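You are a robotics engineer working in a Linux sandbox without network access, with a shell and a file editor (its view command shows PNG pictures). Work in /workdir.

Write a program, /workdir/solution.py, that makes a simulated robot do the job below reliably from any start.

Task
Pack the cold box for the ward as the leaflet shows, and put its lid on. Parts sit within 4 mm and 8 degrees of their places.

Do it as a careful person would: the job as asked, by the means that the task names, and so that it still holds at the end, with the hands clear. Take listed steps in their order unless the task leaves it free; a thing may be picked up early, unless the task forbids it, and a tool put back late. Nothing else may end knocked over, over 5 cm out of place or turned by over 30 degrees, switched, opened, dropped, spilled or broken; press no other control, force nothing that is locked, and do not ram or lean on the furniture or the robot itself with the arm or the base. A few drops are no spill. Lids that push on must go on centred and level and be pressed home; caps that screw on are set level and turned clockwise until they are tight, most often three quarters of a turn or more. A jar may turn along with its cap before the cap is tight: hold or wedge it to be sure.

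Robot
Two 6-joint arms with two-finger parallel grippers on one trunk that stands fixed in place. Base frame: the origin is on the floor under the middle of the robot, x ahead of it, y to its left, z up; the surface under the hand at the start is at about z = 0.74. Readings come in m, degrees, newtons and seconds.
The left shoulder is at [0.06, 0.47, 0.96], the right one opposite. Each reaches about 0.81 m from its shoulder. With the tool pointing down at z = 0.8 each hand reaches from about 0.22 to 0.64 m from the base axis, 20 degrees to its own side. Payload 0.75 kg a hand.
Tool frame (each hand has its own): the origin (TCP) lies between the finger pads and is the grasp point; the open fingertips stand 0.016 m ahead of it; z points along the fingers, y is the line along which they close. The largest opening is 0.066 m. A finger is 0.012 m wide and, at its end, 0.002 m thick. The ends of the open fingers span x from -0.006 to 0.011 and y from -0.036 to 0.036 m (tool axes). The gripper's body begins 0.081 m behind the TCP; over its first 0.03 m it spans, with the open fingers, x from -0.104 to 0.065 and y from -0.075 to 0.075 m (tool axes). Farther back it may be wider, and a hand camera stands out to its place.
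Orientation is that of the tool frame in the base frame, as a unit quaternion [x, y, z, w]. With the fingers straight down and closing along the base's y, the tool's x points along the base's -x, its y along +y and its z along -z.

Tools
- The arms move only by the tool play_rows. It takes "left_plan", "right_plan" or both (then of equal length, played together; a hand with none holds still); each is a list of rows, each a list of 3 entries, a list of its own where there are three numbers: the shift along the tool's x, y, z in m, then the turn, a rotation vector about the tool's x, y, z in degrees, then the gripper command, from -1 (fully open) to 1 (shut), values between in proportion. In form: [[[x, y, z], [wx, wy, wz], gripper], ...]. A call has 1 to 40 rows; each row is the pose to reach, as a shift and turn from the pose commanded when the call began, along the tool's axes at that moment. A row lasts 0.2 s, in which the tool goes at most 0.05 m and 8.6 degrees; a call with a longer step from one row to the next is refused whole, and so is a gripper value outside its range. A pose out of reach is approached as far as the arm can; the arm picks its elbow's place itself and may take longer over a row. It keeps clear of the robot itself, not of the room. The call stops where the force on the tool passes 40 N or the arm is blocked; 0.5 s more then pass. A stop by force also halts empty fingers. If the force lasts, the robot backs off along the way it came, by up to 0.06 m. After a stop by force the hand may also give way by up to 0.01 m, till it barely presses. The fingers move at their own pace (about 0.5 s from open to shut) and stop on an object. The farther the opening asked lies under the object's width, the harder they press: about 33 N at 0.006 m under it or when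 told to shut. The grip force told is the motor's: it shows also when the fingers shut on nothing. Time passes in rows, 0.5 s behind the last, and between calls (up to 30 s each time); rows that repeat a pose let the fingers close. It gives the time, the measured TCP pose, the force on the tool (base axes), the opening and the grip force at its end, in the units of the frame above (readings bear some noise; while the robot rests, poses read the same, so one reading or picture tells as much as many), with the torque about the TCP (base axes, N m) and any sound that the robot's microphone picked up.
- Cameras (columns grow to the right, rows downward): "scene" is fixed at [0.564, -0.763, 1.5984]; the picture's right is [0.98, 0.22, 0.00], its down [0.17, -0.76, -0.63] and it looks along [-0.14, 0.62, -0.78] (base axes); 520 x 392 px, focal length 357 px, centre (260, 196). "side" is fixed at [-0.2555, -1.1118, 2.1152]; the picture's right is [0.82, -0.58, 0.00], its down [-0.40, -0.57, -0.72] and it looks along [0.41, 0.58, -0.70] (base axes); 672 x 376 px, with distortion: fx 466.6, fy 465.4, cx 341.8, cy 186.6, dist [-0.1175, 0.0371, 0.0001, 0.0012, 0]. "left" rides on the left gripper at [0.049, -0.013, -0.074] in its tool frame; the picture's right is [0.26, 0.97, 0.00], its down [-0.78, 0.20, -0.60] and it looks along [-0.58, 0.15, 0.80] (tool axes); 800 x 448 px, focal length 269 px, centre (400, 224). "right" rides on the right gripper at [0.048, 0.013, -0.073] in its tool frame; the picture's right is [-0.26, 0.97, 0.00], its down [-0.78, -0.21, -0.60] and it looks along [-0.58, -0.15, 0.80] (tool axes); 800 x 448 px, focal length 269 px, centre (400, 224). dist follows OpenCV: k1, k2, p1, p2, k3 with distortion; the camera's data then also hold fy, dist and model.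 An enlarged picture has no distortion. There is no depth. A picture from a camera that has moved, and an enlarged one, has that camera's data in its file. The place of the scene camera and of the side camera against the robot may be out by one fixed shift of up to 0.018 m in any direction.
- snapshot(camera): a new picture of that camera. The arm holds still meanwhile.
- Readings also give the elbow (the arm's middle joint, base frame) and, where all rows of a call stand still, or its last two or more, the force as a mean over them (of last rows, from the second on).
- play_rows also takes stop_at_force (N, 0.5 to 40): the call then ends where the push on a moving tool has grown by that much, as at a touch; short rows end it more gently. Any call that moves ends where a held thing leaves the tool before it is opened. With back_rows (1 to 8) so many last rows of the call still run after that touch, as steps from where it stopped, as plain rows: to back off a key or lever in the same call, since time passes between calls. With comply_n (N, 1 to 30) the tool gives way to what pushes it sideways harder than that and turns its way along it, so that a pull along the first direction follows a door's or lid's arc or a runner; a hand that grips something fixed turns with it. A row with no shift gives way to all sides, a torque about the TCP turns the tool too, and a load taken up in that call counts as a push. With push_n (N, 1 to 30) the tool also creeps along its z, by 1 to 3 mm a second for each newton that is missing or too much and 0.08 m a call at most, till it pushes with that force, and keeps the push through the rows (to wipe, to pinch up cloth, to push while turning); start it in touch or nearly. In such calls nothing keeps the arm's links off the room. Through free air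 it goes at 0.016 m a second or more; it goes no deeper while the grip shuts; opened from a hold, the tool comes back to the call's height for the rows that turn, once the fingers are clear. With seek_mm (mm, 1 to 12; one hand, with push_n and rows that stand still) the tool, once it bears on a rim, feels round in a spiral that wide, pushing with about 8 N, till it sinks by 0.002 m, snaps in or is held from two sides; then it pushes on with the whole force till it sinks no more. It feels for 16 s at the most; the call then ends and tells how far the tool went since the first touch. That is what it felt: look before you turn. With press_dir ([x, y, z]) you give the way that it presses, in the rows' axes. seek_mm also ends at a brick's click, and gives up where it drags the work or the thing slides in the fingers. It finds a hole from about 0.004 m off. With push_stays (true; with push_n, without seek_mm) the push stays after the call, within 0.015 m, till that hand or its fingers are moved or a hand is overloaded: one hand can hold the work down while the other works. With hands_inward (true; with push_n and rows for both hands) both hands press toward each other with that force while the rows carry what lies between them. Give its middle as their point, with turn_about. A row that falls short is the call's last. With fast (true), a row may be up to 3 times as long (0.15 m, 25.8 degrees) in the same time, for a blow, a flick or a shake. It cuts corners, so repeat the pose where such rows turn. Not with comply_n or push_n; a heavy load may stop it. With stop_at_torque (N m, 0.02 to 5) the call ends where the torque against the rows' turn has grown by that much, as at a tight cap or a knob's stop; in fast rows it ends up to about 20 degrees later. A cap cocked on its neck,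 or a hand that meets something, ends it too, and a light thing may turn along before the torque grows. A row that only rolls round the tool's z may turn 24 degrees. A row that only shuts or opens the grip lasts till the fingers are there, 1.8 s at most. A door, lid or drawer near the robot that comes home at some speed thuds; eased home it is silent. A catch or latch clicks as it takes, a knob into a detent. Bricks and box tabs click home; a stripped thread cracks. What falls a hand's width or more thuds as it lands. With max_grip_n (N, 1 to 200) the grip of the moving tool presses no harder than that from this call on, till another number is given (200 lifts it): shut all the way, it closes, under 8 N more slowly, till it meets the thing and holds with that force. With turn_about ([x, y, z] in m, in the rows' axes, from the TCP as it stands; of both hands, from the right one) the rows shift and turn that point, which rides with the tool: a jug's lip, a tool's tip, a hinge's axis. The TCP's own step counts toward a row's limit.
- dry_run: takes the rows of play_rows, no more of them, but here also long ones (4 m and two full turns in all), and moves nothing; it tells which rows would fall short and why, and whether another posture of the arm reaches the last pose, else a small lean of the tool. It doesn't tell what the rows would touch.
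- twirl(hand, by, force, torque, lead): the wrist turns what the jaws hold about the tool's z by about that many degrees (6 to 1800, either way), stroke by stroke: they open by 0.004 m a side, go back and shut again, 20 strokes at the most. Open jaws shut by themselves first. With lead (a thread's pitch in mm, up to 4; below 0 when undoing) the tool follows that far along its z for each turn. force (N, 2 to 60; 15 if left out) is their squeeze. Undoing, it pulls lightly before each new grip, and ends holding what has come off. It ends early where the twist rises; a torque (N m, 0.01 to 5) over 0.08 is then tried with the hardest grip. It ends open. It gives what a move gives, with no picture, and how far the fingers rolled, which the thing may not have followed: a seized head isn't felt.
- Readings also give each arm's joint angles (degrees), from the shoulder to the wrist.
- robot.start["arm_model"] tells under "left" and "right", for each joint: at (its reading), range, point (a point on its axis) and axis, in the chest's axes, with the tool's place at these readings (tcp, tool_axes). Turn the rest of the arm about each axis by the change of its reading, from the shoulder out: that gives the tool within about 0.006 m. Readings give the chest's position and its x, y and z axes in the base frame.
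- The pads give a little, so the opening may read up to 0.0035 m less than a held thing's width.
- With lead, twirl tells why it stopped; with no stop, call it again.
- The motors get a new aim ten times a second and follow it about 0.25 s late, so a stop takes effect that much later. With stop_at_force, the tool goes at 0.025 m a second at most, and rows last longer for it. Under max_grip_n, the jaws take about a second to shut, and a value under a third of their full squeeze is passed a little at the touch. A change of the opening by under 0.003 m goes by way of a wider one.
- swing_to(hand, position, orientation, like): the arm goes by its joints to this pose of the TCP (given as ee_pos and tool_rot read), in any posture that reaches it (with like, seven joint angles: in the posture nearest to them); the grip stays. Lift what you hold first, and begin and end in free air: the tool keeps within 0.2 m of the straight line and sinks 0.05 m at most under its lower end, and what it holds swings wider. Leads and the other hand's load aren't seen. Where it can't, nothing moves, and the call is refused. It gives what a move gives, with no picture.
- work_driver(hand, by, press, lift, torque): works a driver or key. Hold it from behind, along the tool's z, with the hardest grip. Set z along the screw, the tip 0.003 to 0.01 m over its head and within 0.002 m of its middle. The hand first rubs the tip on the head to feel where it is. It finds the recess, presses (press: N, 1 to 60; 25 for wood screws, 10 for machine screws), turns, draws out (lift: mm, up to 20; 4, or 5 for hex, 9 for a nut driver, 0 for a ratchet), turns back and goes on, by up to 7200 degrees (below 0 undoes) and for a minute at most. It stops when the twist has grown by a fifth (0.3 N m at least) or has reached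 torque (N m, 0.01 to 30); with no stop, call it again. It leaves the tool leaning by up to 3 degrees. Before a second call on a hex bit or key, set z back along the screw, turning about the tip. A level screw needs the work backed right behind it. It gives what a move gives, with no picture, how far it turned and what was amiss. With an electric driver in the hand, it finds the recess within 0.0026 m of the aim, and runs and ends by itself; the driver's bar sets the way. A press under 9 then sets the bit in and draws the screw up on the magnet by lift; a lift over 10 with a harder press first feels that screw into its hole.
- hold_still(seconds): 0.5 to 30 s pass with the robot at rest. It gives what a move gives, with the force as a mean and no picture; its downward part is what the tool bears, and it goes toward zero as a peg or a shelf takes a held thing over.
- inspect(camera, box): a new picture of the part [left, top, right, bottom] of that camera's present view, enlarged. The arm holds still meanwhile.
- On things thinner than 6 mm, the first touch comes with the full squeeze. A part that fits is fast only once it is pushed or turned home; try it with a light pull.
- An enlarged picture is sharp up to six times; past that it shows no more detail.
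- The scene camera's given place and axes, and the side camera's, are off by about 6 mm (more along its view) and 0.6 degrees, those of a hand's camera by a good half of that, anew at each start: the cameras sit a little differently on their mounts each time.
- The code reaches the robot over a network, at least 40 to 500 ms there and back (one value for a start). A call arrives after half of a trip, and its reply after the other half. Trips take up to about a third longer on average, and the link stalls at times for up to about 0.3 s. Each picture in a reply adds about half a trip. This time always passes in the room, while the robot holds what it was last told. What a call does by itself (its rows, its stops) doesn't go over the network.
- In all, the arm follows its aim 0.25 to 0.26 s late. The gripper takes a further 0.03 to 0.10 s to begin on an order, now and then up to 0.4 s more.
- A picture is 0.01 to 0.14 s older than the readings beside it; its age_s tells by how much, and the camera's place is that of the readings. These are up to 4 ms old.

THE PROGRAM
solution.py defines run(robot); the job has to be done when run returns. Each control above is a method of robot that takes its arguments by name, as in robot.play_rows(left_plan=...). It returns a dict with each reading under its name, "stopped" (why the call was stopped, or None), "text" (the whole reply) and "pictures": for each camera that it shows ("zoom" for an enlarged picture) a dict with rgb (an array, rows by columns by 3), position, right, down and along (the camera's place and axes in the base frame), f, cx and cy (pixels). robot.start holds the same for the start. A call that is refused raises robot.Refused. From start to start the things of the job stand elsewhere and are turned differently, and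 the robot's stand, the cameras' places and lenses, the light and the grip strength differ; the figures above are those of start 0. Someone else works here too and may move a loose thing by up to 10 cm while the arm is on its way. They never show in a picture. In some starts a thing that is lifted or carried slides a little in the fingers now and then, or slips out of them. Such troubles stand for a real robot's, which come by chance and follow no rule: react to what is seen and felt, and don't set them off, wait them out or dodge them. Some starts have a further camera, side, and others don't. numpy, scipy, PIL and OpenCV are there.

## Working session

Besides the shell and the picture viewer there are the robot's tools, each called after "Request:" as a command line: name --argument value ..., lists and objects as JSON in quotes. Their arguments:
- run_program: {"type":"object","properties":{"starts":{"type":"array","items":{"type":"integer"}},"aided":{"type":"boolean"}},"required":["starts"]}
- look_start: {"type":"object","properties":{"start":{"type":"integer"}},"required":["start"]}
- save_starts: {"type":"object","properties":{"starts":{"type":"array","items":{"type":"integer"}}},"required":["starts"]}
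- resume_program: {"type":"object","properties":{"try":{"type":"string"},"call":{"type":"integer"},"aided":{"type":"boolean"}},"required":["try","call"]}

Start 0 reads:
t: 0.0
left_ee_pos: [0.3325, 0.1212, 1.0463]
left_tool_rot: [0.001, 1.0, 0.009, -0.006]
left_contact_force: [-0.4, 0.6, -0.2]
left_wrist_torque: [0.02, -0.01, -0.05]
left_grip_width: 0.0659
left_finger_force: 0.1
left_joint angles: [52.0, 17.7, 0.0, 68.8, -0.1, 94.7, 51.8]
left_elbow: [0.1528, 0.3549, 1.228]
right_ee_pos: [0.3253, -0.136, 1.0265]
right_tool_rot: [-0.003, 1.0, -0.007, -0.007]
right_contact_force: [0.4, 1.1, -0.2]
right_wrist_torque: [0.01, 0.05, 0.01]
right_grip_width: 0.066
right_finger_force: 0.1
right_joint angles: [51.5, 14.1, 0.0, 77.8, 0.2, 89.2, 51.1]
right_elbow: [0.1424, -0.3668, 1.2348]
chest position: [-0.0001, -0.0001, 0.9601]
chest axes: [[1.0, 0.0, 0.0], [0.0, 1.0, 0.0], [0.0, 0.0, 1.0]]
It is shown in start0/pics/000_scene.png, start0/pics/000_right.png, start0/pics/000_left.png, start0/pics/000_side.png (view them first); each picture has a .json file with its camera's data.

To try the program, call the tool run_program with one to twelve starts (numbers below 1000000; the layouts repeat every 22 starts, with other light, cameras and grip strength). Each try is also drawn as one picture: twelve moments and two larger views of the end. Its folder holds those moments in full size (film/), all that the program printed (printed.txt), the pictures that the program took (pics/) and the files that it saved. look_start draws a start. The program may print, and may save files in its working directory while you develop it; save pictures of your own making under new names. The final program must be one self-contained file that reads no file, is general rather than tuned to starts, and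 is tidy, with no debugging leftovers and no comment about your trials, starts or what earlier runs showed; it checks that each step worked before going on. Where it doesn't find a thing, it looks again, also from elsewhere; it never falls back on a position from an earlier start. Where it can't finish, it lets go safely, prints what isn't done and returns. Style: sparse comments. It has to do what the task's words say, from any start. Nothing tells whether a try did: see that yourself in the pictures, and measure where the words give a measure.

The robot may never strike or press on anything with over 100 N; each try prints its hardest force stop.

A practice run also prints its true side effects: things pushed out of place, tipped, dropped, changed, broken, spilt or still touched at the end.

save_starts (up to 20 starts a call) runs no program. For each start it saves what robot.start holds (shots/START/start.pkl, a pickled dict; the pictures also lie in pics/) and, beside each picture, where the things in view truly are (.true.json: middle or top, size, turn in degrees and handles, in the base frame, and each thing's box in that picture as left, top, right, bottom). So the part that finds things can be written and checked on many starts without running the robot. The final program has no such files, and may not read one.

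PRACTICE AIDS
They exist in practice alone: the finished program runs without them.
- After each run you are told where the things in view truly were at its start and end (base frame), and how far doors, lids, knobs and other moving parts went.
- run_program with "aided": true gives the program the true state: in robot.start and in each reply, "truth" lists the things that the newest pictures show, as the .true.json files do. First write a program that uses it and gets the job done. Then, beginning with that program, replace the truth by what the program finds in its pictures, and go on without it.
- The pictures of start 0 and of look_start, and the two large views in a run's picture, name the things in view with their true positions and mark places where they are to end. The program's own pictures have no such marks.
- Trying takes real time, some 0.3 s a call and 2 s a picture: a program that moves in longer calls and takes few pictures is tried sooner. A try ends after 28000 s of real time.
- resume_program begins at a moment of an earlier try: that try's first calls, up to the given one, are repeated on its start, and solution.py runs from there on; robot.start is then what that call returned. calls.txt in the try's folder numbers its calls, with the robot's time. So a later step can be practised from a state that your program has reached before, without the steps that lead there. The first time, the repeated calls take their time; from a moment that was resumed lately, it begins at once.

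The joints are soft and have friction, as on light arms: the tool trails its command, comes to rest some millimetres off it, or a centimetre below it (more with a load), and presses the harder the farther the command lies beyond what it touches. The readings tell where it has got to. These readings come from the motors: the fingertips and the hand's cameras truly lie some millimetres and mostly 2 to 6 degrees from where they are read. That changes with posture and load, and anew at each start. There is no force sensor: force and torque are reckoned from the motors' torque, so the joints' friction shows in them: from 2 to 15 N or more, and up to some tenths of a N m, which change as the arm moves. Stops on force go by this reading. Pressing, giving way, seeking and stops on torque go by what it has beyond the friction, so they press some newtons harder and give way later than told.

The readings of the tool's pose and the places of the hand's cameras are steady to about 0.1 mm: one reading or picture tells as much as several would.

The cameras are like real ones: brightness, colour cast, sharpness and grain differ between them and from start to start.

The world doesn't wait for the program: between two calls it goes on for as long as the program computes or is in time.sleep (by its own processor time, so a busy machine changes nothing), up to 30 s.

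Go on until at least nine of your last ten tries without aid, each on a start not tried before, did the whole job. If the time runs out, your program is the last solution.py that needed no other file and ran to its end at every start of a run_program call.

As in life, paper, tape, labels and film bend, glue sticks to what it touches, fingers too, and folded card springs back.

```bash
cd /workdir; ls -laR . | head -60; for f in start0/pics/*.json; do echo $f; cat $f; echo; done; nproc; free -g; python3 -V
```

```text
.:
total 16
drwxr-xr-x  4 agent agent 4096 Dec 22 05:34 .
drwxr-xr-x 22 root  root  4096 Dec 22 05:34 ..
drwxr-xr-x  2 agent agent 4096 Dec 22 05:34 pics
drwxr-xr-x  3 agent agent 4096 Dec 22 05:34 start0

./pics:
total 8
drwxr-xr-x 2 agent agent 4096 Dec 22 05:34 .
drwxr-xr-x 4 agent agent 4096 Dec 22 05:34 ..

./start0:
total 12
drwxr-xr-x 3 agent agent 4096 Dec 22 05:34 .
drwxr-xr-x 4 agent agent 4096 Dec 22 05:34 ..
drwxr-xr-x 2 agent agent 4096 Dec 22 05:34 pics

./start0/pics:
total 1488
drwxr-xr-x 2 agent agent   4096 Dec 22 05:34 .
drwxr-xr-x 3 agent agent   4096 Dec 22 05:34 ..
-rw-r--r-- 1 agent agent    197 Jan  1  1970 000_left.json
-rw-r--r-- 1 agent agent 438587 Jan  1  1970 000_left.png
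-rw-r--r-- 1 agent agent    199 Jan  1  1970 000_right.json
-rw-r--r-- 1 agent agent 428004 Jan  1  1970 000_right.png
-rw-r--r-- 1 agent agent    194 Jan  1  1970 000_scene.json
-rw-r--r-- 1 agent agent 290411 Jan  1  1970 000_scene.png
-rw-r--r-- 1 agent agent    276 Jan  1  1970 000_side.json
-rw-r--r-- 1 agent agent 332528 Jan  1  1970 000_side.png
start0/pics/000_left.json
{"position": [0.2852, 0.1077, 1.1209], "right": [-0.2536, 0.9671, 0.0203], "down": [0.7837, 0.1931, 0.5904], "along": [0.567, 0.1656, -0.8069], "f": 268.8, "cx": 400.0, "cy": 224.0, "age_s": 0.087}
start0/pics/000_right.json
{"position": [0.2789, -0.1225, 1.1009], "right": [0.2505, 0.968, -0.0178], "down": [0.7857, -0.1925, 0.588], "along": [0.5657, -0.1612, -0.8087], "f": 268.8, "cx": 400.0, "cy": 224.0, "age_s": 0.103}
start0/pics/000_scene.json
{"position": [0.564, -0.763, 1.5984], "right": [0.9758, 0.2187, 0.0], "down": [0.1697, -0.757, -0.6309], "along": [-0.138, 0.6157, -0.7758], "f": 356.9, "cx": 260.0, "cy": 196.0, "age_s": 0.087}
start0/pics/000_side.json
{"position": [-0.2555, -1.1118, 2.1152], "right": [0.8176, -0.5757, 0.0], "down": [-0.4022, -0.5712, -0.7155], "along": [0.412, 0.585, -0.6986], "f": 466.6, "cx": 341.8, "cy": 186.6, "fy": 465.4, "dist": [-0.1175, 0.0371, 0.0001, 0.0012, 0], "model": "radial", "age_s": 0.074}
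2
               total        used        free      shared  buff/cache   available
Mem:               3           0           3           0           0           3
Swap:              0           0           0
Python 3.13.15
```

View /workdir/start0/pics/000_scene.png

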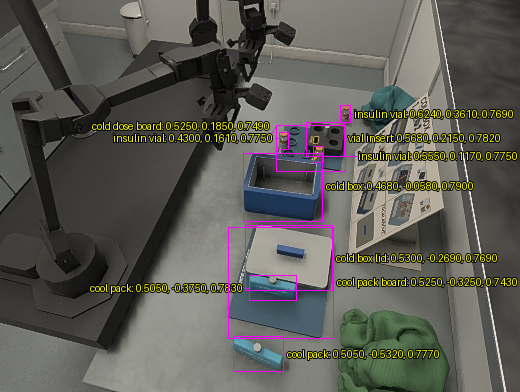

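View /workdir/start0/pics/000_right.png

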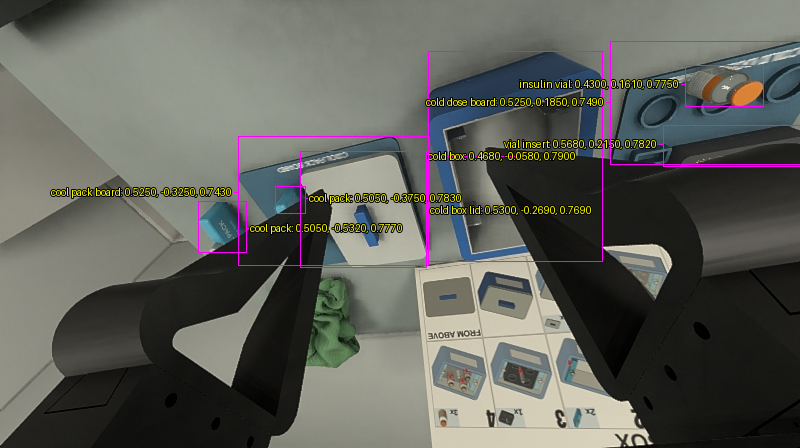

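View /workdir/start0/pics/000_left.png

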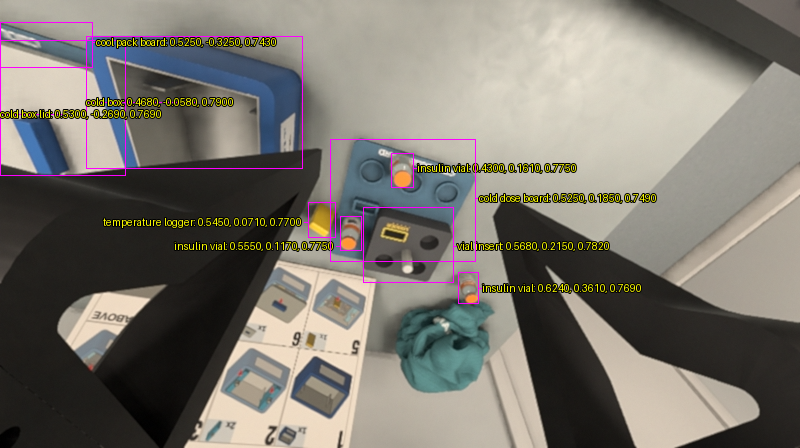

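View /workdir/start0/pics/000_side.png

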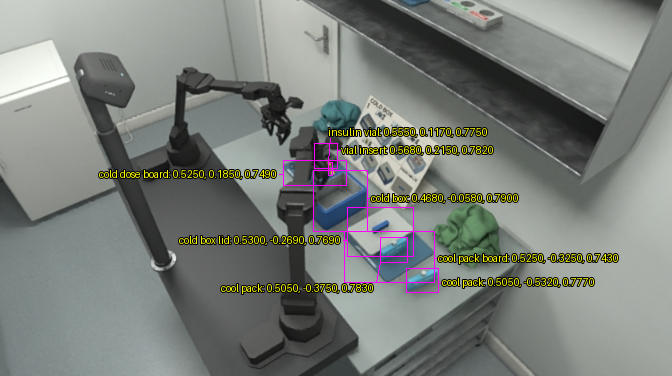

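Request:
save_starts --starts '[0,1,2,3,4,5,6,7,8,9,10,11,12,13,14,15,16,17,18,19]'

```text
shots/0: start.pkl, pics/000_scene.true.json, pics/000_right.true.json, pics/000_left.true.json, pics/000_side.true.json
shots/1: start.pkl, pics/000_scene.true.json, pics/000_right.true.json, pics/000_left.true.json, pics/000_side.true.json
shots/2: start.pkl, pics/000_scene.true.json, pics/000_right.true.json, pics/000_left.true.json, pics/000_side.true.json
shots/3: start.pkl, pics/000_scene.true.json, pics/000_right.true.json, pics/000_left.true.json, pics/000_side.true.json
shots/4: start.pkl, pics/000_scene.true.json, pics/000_right.true.json, pics/000_left.true.json, pics/000_side.true.json
shots/5: start.pkl, pics/000_scene.true.json, pics/000_right.true.json, pics/000_left.true.json, pics/000_side.true.json
shots/6: start.pkl, pics/000_scene.true.json, pics/000_right.true.json, pics/000_left.true.json, pics/000_side.true.json
shots/7: start.pkl, pics/000_scene.true.json, pics/000_right.true.json, pics/000_left.true.json, pics/000_side.true.json
shots/8: start.pkl, pics/000_scene.true.json, pics/000_right.true.json, pics/000_left.true.json, pics/000_side.true.json
shots/9: start.pkl, pics/000_scene.true.json, pics/000_right.true.json, pics/000_left.true.json, pics/000_side.true.json
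shots/10: start.pkl, pics/000_scene.true.json, pics/000_right.true.json, pics/000_left.true.json, pics/000_side.true.json
shots/11: start.pkl, pics/000_scene.true.json, pics/000_right.true.json, pics/000_left.true.json, pics/000_side.true.json
shots/12: start.pkl, pics/000_scene.true.json, pics/000_right.true.json, pics/000_left.true.json, pics/000_side.true.json
shots/13: start.pkl, pics/000_scene.true.json, pics/000_right.true.json, pics/000_left.true.json, pics/000_side.true.json
shots/14: start.pkl, pics/000_scene.true.json, pics/000_right.true.json, pics/000_left.true.json, pics/000_side.true.json
shots/15: start.pkl, pics/000_scene.true.json, pics/000_right.true.json, pics/000_left.true.json, pics/000_side.true.json
shots/16: start.pkl, pics/000_scene.true.json, pics/000_right.true.json, pics/000_left.true.json, pics/000_side.true.json
shots/17: start.pkl, pics/000_scene.true.json, pics/000_right.true.json, pics/000_left.true.json, pics/000_side.true.json
shots/18: start.pkl, pics/000_scene.true.json, pics/000_right.true.json, pics/000_left.true.json, pics/000_side.true.json
shots/19: start.pkl, pics/000_scene.true.json, pics/000_right.true.json, pics/000_left.true.json, pics/000_side.true.json
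```

```bash
cd /workdir; ls -R shots | head -50; cat shots/0/pics/*.true.json | head -150; pip list 2>/dev/null
```

```text
shots:
0
1
10
11
12
13
14
15
16
17
18
19
2
3
4
5
6
7
8
9

shots/0:
pics
start.pkl

shots/0/pics:
000_left.json
000_left.png
000_left.true.json
000_right.json
000_right.png
000_right.true.json
000_scene.json
000_scene.png
000_scene.true.json
000_side.json
000_side.png
000_side.true.json

shots/1:
pics
start.pkl

shots/1/pics:
000_left.json
000_left.png
000_left.true.json
000_right.json
000_right.png
{"time_s": 0.0, "things": [{"name": "cold box", "centre": [0.468, -0.058, 0.79], "size": [0.212, 0.152, 0.1], "yaw": -177.0, "tilt": 0, "foot_top_z": [0.74, 0.84], "box": [86, 36, 302, 168]}, {"name": "vial insert", "centre": [0.568, 0.215, 0.782], "size": [0.125, 0.117, 0.072], "yaw": -90.0, "tilt": 0, "foot_top_z": [0.746, 0.818], "box": [363, 207, 453, 282]}, {"name": "insulin vial", "centre": [0.43, 0.161, 0.775], "size": [0.03, 0.03, 0.058], "yaw": 93.0, "tilt": 0, "foot_top_z": [0.746, 0.804], "box": [391, 153, 413, 187]}, {"name": "insulin vial", "centre": [0.555, 0.117, 0.775], "size": [0.03, 0.03, 0.058], "yaw": 173.0, "tilt": 0, "foot_top_z": [0.746, 0.804], "box": [340, 216, 361, 250]}, {"name": "insulin vial", "centre": [0.624, 0.361, 0.769], "size": [0.03, 0.03, 0.058], "yaw": -68.0, "tilt": 0, "foot_top_z": [0.74, 0.798], "box": [458, 272, 478, 303]}, {"name": "temperature logger", "centre": [0.545, 0.071, 0.77], "size": [0.03, 0.012, 0.06], "yaw": 64.0, "tilt": 0, "foot_top_z": [0.74, 0.8], "box": [308, 202, 335, 237]}, {"name": "cool pack", "centre": [0.505, -0.375, 0.783], "size": [0.02, 0.114, 0.074], "yaw": -90.0, "tilt": 0, "foot_top_z": [0.746, 0.82]}, {"name": "cool pack", "centre": [0.505, -0.532, 0.777], "size": [0.02, 0.114, 0.074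], "yaw": 80.0, "tilt": 0, "foot_top_z": [0.74, 0.814]}, {"name": "cold box lid", "centre": [0.53, -0.269, 0.769], "size": [0.212, 0.152, 0.046], "yaw": 0.0, "tilt": 0, "foot_top_z": [0.746, 0.792], "box": [0, 40, 125, 175]}, {"name": "cold dose board", "centre": [0.525, 0.185, 0.749], "size": [0.19, 0.22, 0.018], "yaw": -90.0, "tilt": 0, "foot_top_z": [0.74, 0.758], "box": [330, 139, 475, 261]}, {"name": "cool pack board", "centre": [0.525, -0.325, 0.743], "size": [0.27, 0.23, 0.006], "yaw": -90.0, "tilt": 0, "foot_top_z": [0.74, 0.746], "box": [0, 22, 92, 67]}]}{"time_s": 0.0, "things": [{"name": "cold box", "centre": [0.468, -0.058, 0.79], "size": [0.212, 0.152, 0.1], "yaw": -177.0, "tilt": 0, "foot_top_z": [0.74, 0.84], "box": [428, 51, 602, 261]}, {"name": "vial insert", "centre": [0.568, 0.215, 0.782], "size": [0.125, 0.117, 0.072], "yaw": -90.0, "tilt": 0, "foot_top_z": [0.746, 0.818], "box": [663, 125, 800, 166]}, {"name": "insulin vial", "centre": [0.43, 0.161, 0.775], "size": [0.03, 0.03, 0.058], "yaw": 93.0, "tilt": 0, "foot_top_z": [0.746, 0.804], "box": [685, 65, 763, 106]}, {"name": "insulin vial", "centre": [0.555, 0.117, 0.775], "size": [0.03, 0.03, 0.058], "yaw": 173.0, "tilt": 0, "foot_top_z": [0.746, 0.804]}, {"name": "insulin vial", "centre": [0.624, 0.361, 0.769], "size": [0.03, 0.03, 0.058], "yaw": -68.0, "tilt": 0, "foot_top_z": [0.74, 0.798]}, {"name": "temperature logger", "centre": [0.545, 0.071, 0.77], "size": [0.03, 0.012, 0.06], "yaw": 64.0, "tilt": 0, "foot_top_z": [0.74, 0.8]}, {"name": "cool pack", "centre": [0.505, -0.375, 0.783], "size": [0.02, 0.114, 0.074], "yaw": -90.0, "tilt": 0, "foot_top_z": [0.746, 0.82], "box": [275, 186, 305, 213]}, {"name": "cool pack", "centre": [0.505, -0.532, 0.777], "size": [0.02, 0.114, 0.074], "yaw": 80.0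, "tilt": 0, "foot_top_z": [0.74, 0.814], "box": [198, 201, 246, 252]}, {"name": "cold box lid", "centre": [0.53, -0.269, 0.769], "size": [0.212, 0.152, 0.046], "yaw": 0.0, "tilt": 0, "foot_top_z": [0.746, 0.792], "box": [300, 151, 426, 267]}, {"name": "cold dose board", "centre": [0.525, 0.185, 0.749], "size": [0.19, 0.22, 0.018], "yaw": -90.0, "tilt": 0, "foot_top_z": [0.74, 0.758], "box": [610, 41, 800, 164]}, {"name": "cool pack board", "centre": [0.525, -0.325, 0.743], "size": [0.27, 0.23, 0.006], "yaw": -90.0, "tilt": 0, "foot_top_z": [0.74, 0.746], "box": [238, 136, 428, 265]}]}{"time_s": 0.0, "things": [{"name": "cold box", "centre": [0.468, -0.058, 0.79], "size": [0.212, 0.152, 0.1], "yaw": -177.0, "tilt": 0, "foot_top_z": [0.74, 0.84], "box": [243, 153, 322, 221]}, {"name": "vial insert", "centre": [0.568, 0.215, 0.782], "size": [0.125, 0.117, 0.072], "yaw": -90.0, "tilt": 0, "foot_top_z": [0.746, 0.818], "box": [306, 122, 344, 156]}, {"name": "insulin vial", "centre": [0.43, 0.161, 0.775], "size": [0.03, 0.03, 0.058], "yaw": 93.0, "tilt": 0, "foot_top_z": [0.746, 0.804], "box": [279, 132, 288, 149]}, {"name": "insulin vial", "centre": [0.555, 0.117, 0.775], "size": [0.03, 0.03, 0.058], "yaw": 173.0, "tilt": 0, "foot_top_z": [0.746, 0.804], "box": [313, 146, 323, 162]}, {"name": "insulin vial", "centre": [0.624, 0.361, 0.769], "size": [0.03, 0.03, 0.058], "yaw": -68.0, "tilt": 0, "foot_top_z": [0.74, 0.798], "box": [340, 105, 350, 122]}, {"name": "temperature logger", "centre": [0.545, 0.071, 0.77], "size": [0.03, 0.012, 0.06], "yaw": 64.0, "tilt": 0, "foot_top_z": [0.74, 0.8]}, {"name": "cool pack", "centre": [0.505, -0.375, 0.783], "size": [0.02, 0.114, 0.074], "yaw": -90.0, "tilt": 0, "foot_top_z": [0.746, 0.82], "box": [249, 275, 296, 300]}, {"name": "cool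 pack", "centre": [0.505, -0.532, 0.777], "size": [0.02, 0.114, 0.074], "yaw": 80.0, "tilt": 0, "foot_top_z": [0.74, 0.814], "box": [233, 336, 283, 371]}, {"name": "cold box lid", "centre": [0.53, -0.269, 0.769], "size": [0.212, 0.152, 0.046], "yaw": 0.0, "tilt": 0, "foot_top_z": [0.746, 0.792], "box": [245, 225, 332, 290]}, {"name": "cold dose board", "centre": [0.525, 0.185, 0.749], "size": [0.19, 0.22, 0.018], "yaw": -90.0, "tilt": 0, "foot_top_z": [0.74, 0.758], "box": [276, 125, 345, 171]}, {"name": "cool pack board", "centre": [0.525, -0.325, 0.743], "size": [0.27, 0.23, 0.006], "yaw": -90.0, "tilt": 0, "foot_top_z": [0.74, 0.746], "box": [228, 227, 333, 338]}]}{"time_s": 0.0, "things": [{"name": "cold box", "centre": [0.468, -0.058, 0.79], "size": [0.212, 0.152, 0.1], "yaw": -177.0, "tilt": 0, "foot_top_z": [0.74, 0.84], "box": [313, 170, 367, 231]}, {"name": "vial insert", "centre": [0.568, 0.215, 0.782], "size": [0.125, 0.117, 0.072], "yaw": -90.0, "tilt": 0, "foot_top_z": [0.746, 0.818], "box": [314, 143, 337, 168]}, {"name": "insulin vial", "centre": [0.43, 0.161, 0.775], "size": [0.03, 0.03, 0.058], "yaw": 93.0, "tilt": 0, "foot_top_z": [0.746, 0.804]}, {"name": "insulin vial", "centre": [0.555, 0.117, 0.775], "size": [0.03, 0.03, 0.058], "yaw": 173.0, "tilt": 0, "foot_top_z": [0.746, 0.804], "box": [328, 162, 332, 175]}, {"name": "insulin vial", "centre": [0.624, 0.361, 0.769], "size": [0.03, 0.03, 0.058], "yaw": -68.0, "tilt": 0, "foot_top_z": [0.74, 0.798]}, {"name": "temperature logger", "centre": [0.545, 0.071, 0.77], "size": [0.03, 0.012, 0.06], "yaw": 64.0, "tilt": 0, "foot_top_z": [0.74, 0.8]}, {"name": "cool pack", "centre": [0.505, -0.375, 0.783], "size": [0.02, 0.114, 0.074], "yaw": -90.0, "tilt": 0, "foot_top_z": [0.746, 0.82], "box": [380, 237, 407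, 262]}, {"name": "cool pack", "centre": [0.505, -0.532, 0.777], "size": [0.02, 0.114, 0.074], "yaw": 80.0, "tilt": 0, "foot_top_z": [0.74, 0.814], "box": [406, 268, 438, 292]}, {"name": "cold box lid", "centre": [0.53, -0.269, 0.769], "size": [0.212, 0.152, 0.046], "yaw": 0.0, "tilt": 0, "foot_top_z": [0.746, 0.792], "box": [347, 207, 413, 256]}, {"name": "cold dose board", "centre": [0.525, 0.185, 0.749], "size": [0.19, 0.22, 0.018], "yaw": -90.0, "tilt": 0, "foot_top_z": [0.74, 0.758], "box": [283, 160, 346, 185]}, {"name": "cool pack board", "centre": [0.525, -0.325, 0.743], "size": [0.27, 0.23, 0.006], "yaw": -90.0, "tilt": 0, "foot_top_z": [0.74, 0.746], "box": [344, 231, 434, 282]}]}
```

Request:
save_starts --starts '[20,21,22,23,24,25,26,27,28,29,30,31,32,33,34,35,36,37,38,39]'

```text
shots/20: start.pkl, pics/000_scene.true.json, pics/000_right.true.json, pics/000_left.true.json, pics/000_side.true.json
shots/21: start.pkl, pics/000_scene.true.json, pics/000_right.true.json, pics/000_left.true.json, pics/000_side.true.json
shots/22: start.pkl, pics/000_scene.true.json, pics/000_right.true.json, pics/000_left.true.json, pics/000_side.true.json
shots/23: start.pkl, pics/000_scene.true.json, pics/000_right.true.json, pics/000_left.true.json, pics/000_side.true.json
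shots/24: start.pkl, pics/000_scene.true.json, pics/000_right.true.json, pics/000_left.true.json, pics/000_side.true.json
shots/25: start.pkl, pics/000_scene.true.json, pics/000_right.true.json, pics/000_left.true.json, pics/000_side.true.json
shots/26: start.pkl, pics/000_scene.true.json, pics/000_right.true.json, pics/000_left.true.json, pics/000_side.true.json
shots/27: start.pkl, pics/000_scene.true.json, pics/000_right.true.json, pics/000_left.true.json, pics/000_side.true.json
shots/28: start.pkl, pics/000_scene.true.json, pics/000_right.true.json, pics/000_left.true.json, pics/000_side.true.json
shots/29: start.pkl, pics/000_scene.true.json, pics/000_right.true.json, pics/000_left.true.json, pics/000_side.true.json
shots/30: start.pkl, pics/000_scene.true.json, pics/000_right.true.json, pics/000_left.true.json, pics/000_side.true.json
shots/31: start.pkl, pics/000_scene.true.json, pics/000_right.true.json, pics/000_left.true.json, pics/000_side.true.json
shots/32: start.pkl, pics/000_scene.true.json, pics/000_right.true.json, pics/000_left.true.json, pics/000_side.true.json
shots/33: start.pkl, pics/000_scene.true.json, pics/000_right.true.json, pics/000_left.true.json, pics/000_side.true.json
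shots/34: start.pkl, pics/000_scene.true.json, pics/000_right.true.json, pics/000_left.true.json, pics/000_side.true.json
shots/35: start.pkl, pics/000_scene.true.json, pics/000_right.true.json, pics/000_left.true.json, pics/000_side.true.json
shots/36: start.pkl, pics/000_scene.true.json, pics/000_right.true.json, pics/000_left.true.json, pics/000_side.true.json
shots/37: start.pkl, pics/000_scene.true.json, pics/000_right.true.json, pics/000_left.true.json, pics/000_side.true.json
shots/38: start.pkl, pics/000_scene.true.json, pics/000_right.true.json, pics/000_left.true.json, pics/000_side.true.json
shots/39: start.pkl, pics/000_scene.true.json, pics/000_right.true.json, pics/000_left.true.json, pics/000_side.true.json
```

```bash
cd /workdir; python3 -c "
import pickle,numpy as np
s=pickle.load(open('shots/0/start.pkl','rb'))
for k,v in s.items():
    if k=='pictures':
        for c,p in v.items(): print(c,{a:(b.shape if a=='rgb' else b) for a,b in p.items()})
    else: print(k,':',v)
import cv2,scipy,PIL; print(cv2.__version__,scipy.__version__,PIL.__version__,np.__version__)
"; python3 -c "import torch" ; python3 -c "import sklearn"; python3 -c "import matplotlib"; python3 -c "import mujoco"; which gcc g++ cc
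```

```text
stopped : None
text : t: 0.0
left_ee_pos: [0.3325, 0.1212, 1.0463]
left_tool_rot: [0.001, 1.0, 0.009, -0.006]
left_contact_force: [-0.4, 0.6, -0.2]
left_wrist_torque: [0.02, -0.01, -0.05]
left_grip_width: 0.0659
left_finger_force: 0.1
left_joint angles: [52.0, 17.7, 0.0, 68.8, -0.1, 94.7, 51.8]
left_elbow: [0.1528, 0.3549, 1.228]
right_ee_pos: [0.3253, -0.136, 1.0265]
right_tool_rot: [-0.003, 1.0, -0.007, -0.007]
right_contact_force: [0.4, 1.1, -0.2]
right_wrist_torque: [0.01, 0.05, 0.01]
right_grip_width: 0.066
right_finger_force: 0.1
right_joint angles: [51.5, 14.1, 0.0, 77.8, 0.2, 89.2, 51.1]
right_elbow: [0.1424, -0.3668, 1.2348]
chest position: [-0.0001, -0.0001, 0.9601]
chest axes: [[1.0, 0.0, 0.0], [0.0, 1.0, 0.0], [0.0, 0.0, 1.0]]
t : 0.0
left_ee_pos : [0.3325, 0.1212, 1.0463]
left_tool_rot : [0.001, 1.0, 0.009, -0.006]
left_contact_force : [-0.4, 0.6, -0.2]
left_wrist_torque : [0.02, -0.01, -0.05]
left_grip_width : 0.0659
left_finger_force : 0.1
left_joint angles : [52.0, 17.7, 0.0, 68.8, -0.1, 94.7, 51.8]
left_elbow : [0.1528, 0.3549, 1.228]
right_ee_pos : [0.3253, -0.136, 1.0265]
right_tool_rot : [-0.003, 1.0, -0.007, -0.007]
right_contact_force : [0.4, 1.1, -0.2]
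right_wrist_torque : [0.01, 0.05, 0.01]
right_grip_width : 0.066
right_finger_force : 0.1
right_joint angles : [51.5, 14.1, 0.0, 77.8, 0.2, 89.2, 51.1]
right_elbow : [0.1424, -0.3668, 1.2348]
chest position : [-0.0001, -0.0001, 0.9601]
chest axes : [[1.0, 0.0, 0.0], [0.0, 1.0, 0.0], [0.0, 0.0, 1.0]]
scene {'position': array([ 0.564 , -0.763 ,  1.5984]), 'right': array([0.9758, 0.2187, 0.    ]), 'down': array([ 0.1697, -0.757 , -0.6309]), 'along': array([-0.138 ,  0.6157, -0.7758]), 'f': 356.9, 'cx': 260.0, 'cy': 196.0, 'age_s': 0.087, 'rgb': (392, 520, 3)}
right {'position': array([ 0.2789, -0.1225,  1.1009]), 'right': array([ 0.2505,  0.968 , -0.0178]), 'down': array([ 0.7857, -0.1925,  0.588 ]), 'along': array([ 0.5657, -0.1612, -0.8087]), 'f': 268.8, 'cx': 400.0, 'cy': 224.0, 'age_s': 0.103, 'rgb': (448, 800, 3)}
left {'position': array([0.2852, 0.1077, 1.1209]), 'right': array([-0.2536,  0.9671,  0.0203]), 'down': array([0.7837, 0.1931, 0.5904]), 'along': array([ 0.567 ,  0.1656, -0.8069]), 'f': 268.8, 'cx': 400.0, 'cy': 224.0, 'age_s': 0.087, 'rgb': (448, 800, 3)}
side {'position': array([-0.2555, -1.1118,  2.1152]), 'right': array([ 0.8176, -0.5757,  0.    ]), 'down': array([-0.4022, -0.5712, -0.7155]), 'along': array([ 0.412 ,  0.585 , -0.6986]), 'f': 466.6, 'cx': 341.8, 'cy': 186.6, 'fy': 465.4, 'dist': array([-1.175e-01,  3.710e-02,  1.000e-04,  1.200e-03,  0.000e+00]), 'model': 'radial', 'age_s': 0.074, 'rgb': (376, 672, 3)}
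arm_model : {'left': {'at': [52.03, 17.67, 0.0, 68.85, -0.06, 94.75, 51.83], 'range': [[-175.0, 175.0], [-104.0, 70.0], [0.0, 0.0], [2.0, 178.0], [-175.0, 175.0], [-105.0, 126.0], [-175.0, 175.0]], 'point': [[0.06, 0.47, -0.048], [0.06, 0.47, 0.0], [0.06, 0.47, 0.0], [0.1509, 0.3535, 0.2678], [0.2738, 0.1961, 0.2799], [0.3352, 0.1174, 0.286], [0.3339, 0.1193, 0.1813]], 'axis': [[0.0, 0.0, -1.0], [0.7883, 0.6153, 0.0], [0.0, 0.0, 0.0], [0.7883, 0.6153, 0.0], [-0.6142, 0.7868, -0.0608], [0.7882, 0.6154, 0.0011], [0.0127, -0.0181, 0.9998]], 'slides': [False, False, False, False, False, False, False], 'tcp': [0.3327, 0.1211, 0.0863], 'tool_axes': [[-0.9999, 0.0025, 0.012], [0.0027, 0.9998, 0.018], [-0.0119, 0.0181, -0.9998]]}, 'right': {'at': [51.49, 14.1, 0.0, 77.84, 0.16, 89.23, 51.12], 'range': [[-175.0, 175.0], [-104.0, 70.0], [0.0, 0.0], [2.0, 178.0], [-175.0, 175.0], [-105.0, 126.0], [-175.0, 175.0]], 'point': [[0.06, -0.47, -0.0481], [0.06, -0.47, 0.0], [0.06, -0.47, 0.0], [0.1415, -0.3676, 0.2764], [0.2659, -0.2112, 0.2697], [0.3282, -0.133, 0.2663], [0.3266, -0.1345, 0.1615]], 'axis': [[0.0, 0.0, 1.0], [-0.7825, 0.6227, 0.0], [0.0, 0.0, 0.0], [-0.7825, 0.6227, 0.0], [0.6223, 0.782, -0.0339], [-0.7824, 0.6228, 0.0029], [-0.015, -0.0143, -0.9998]], 'slides': [False, False, False, False, False, False, False], 'tcp': [0.3253, -0.1358, 0.0666], 'tool_axes': [[-0.9999, -0.0054, 0.0143], [-0.0056, 0.9999, -0.0142], [-0.0142, -0.0143, -0.9998]]}}
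4.12.0 1.16.1 12.3.0 2.3.5Traceback (most recent call last):
  File "<string>", line 1, in <module>
    import torch
ModuleNotFoundError: No module named 'torch'
Traceback (most recent call last):
  File "<string>", line 1, in <module>
    import sklearn
ModuleNotFoundError: No module named 'sklearn'
Traceback (most recent call last):
  File "<string>", line 1, in <module>
    import matplotlib
ModuleNotFoundError: No module named 'matplotlib'
which: no gcc in (/usr/local/sbin:/usr/local/bin:/usr/sbin:/usr/bin:/sbin:/bin)
which: no g++ in (/usr/local/sbin:/usr/local/bin:/usr/sbin:/usr/bin:/sbin:/bin)
which: no cc in (/usr/local/sbin:/usr/local/bin:/usr/sbin:/usr/bin:/sbin:/bin)
```

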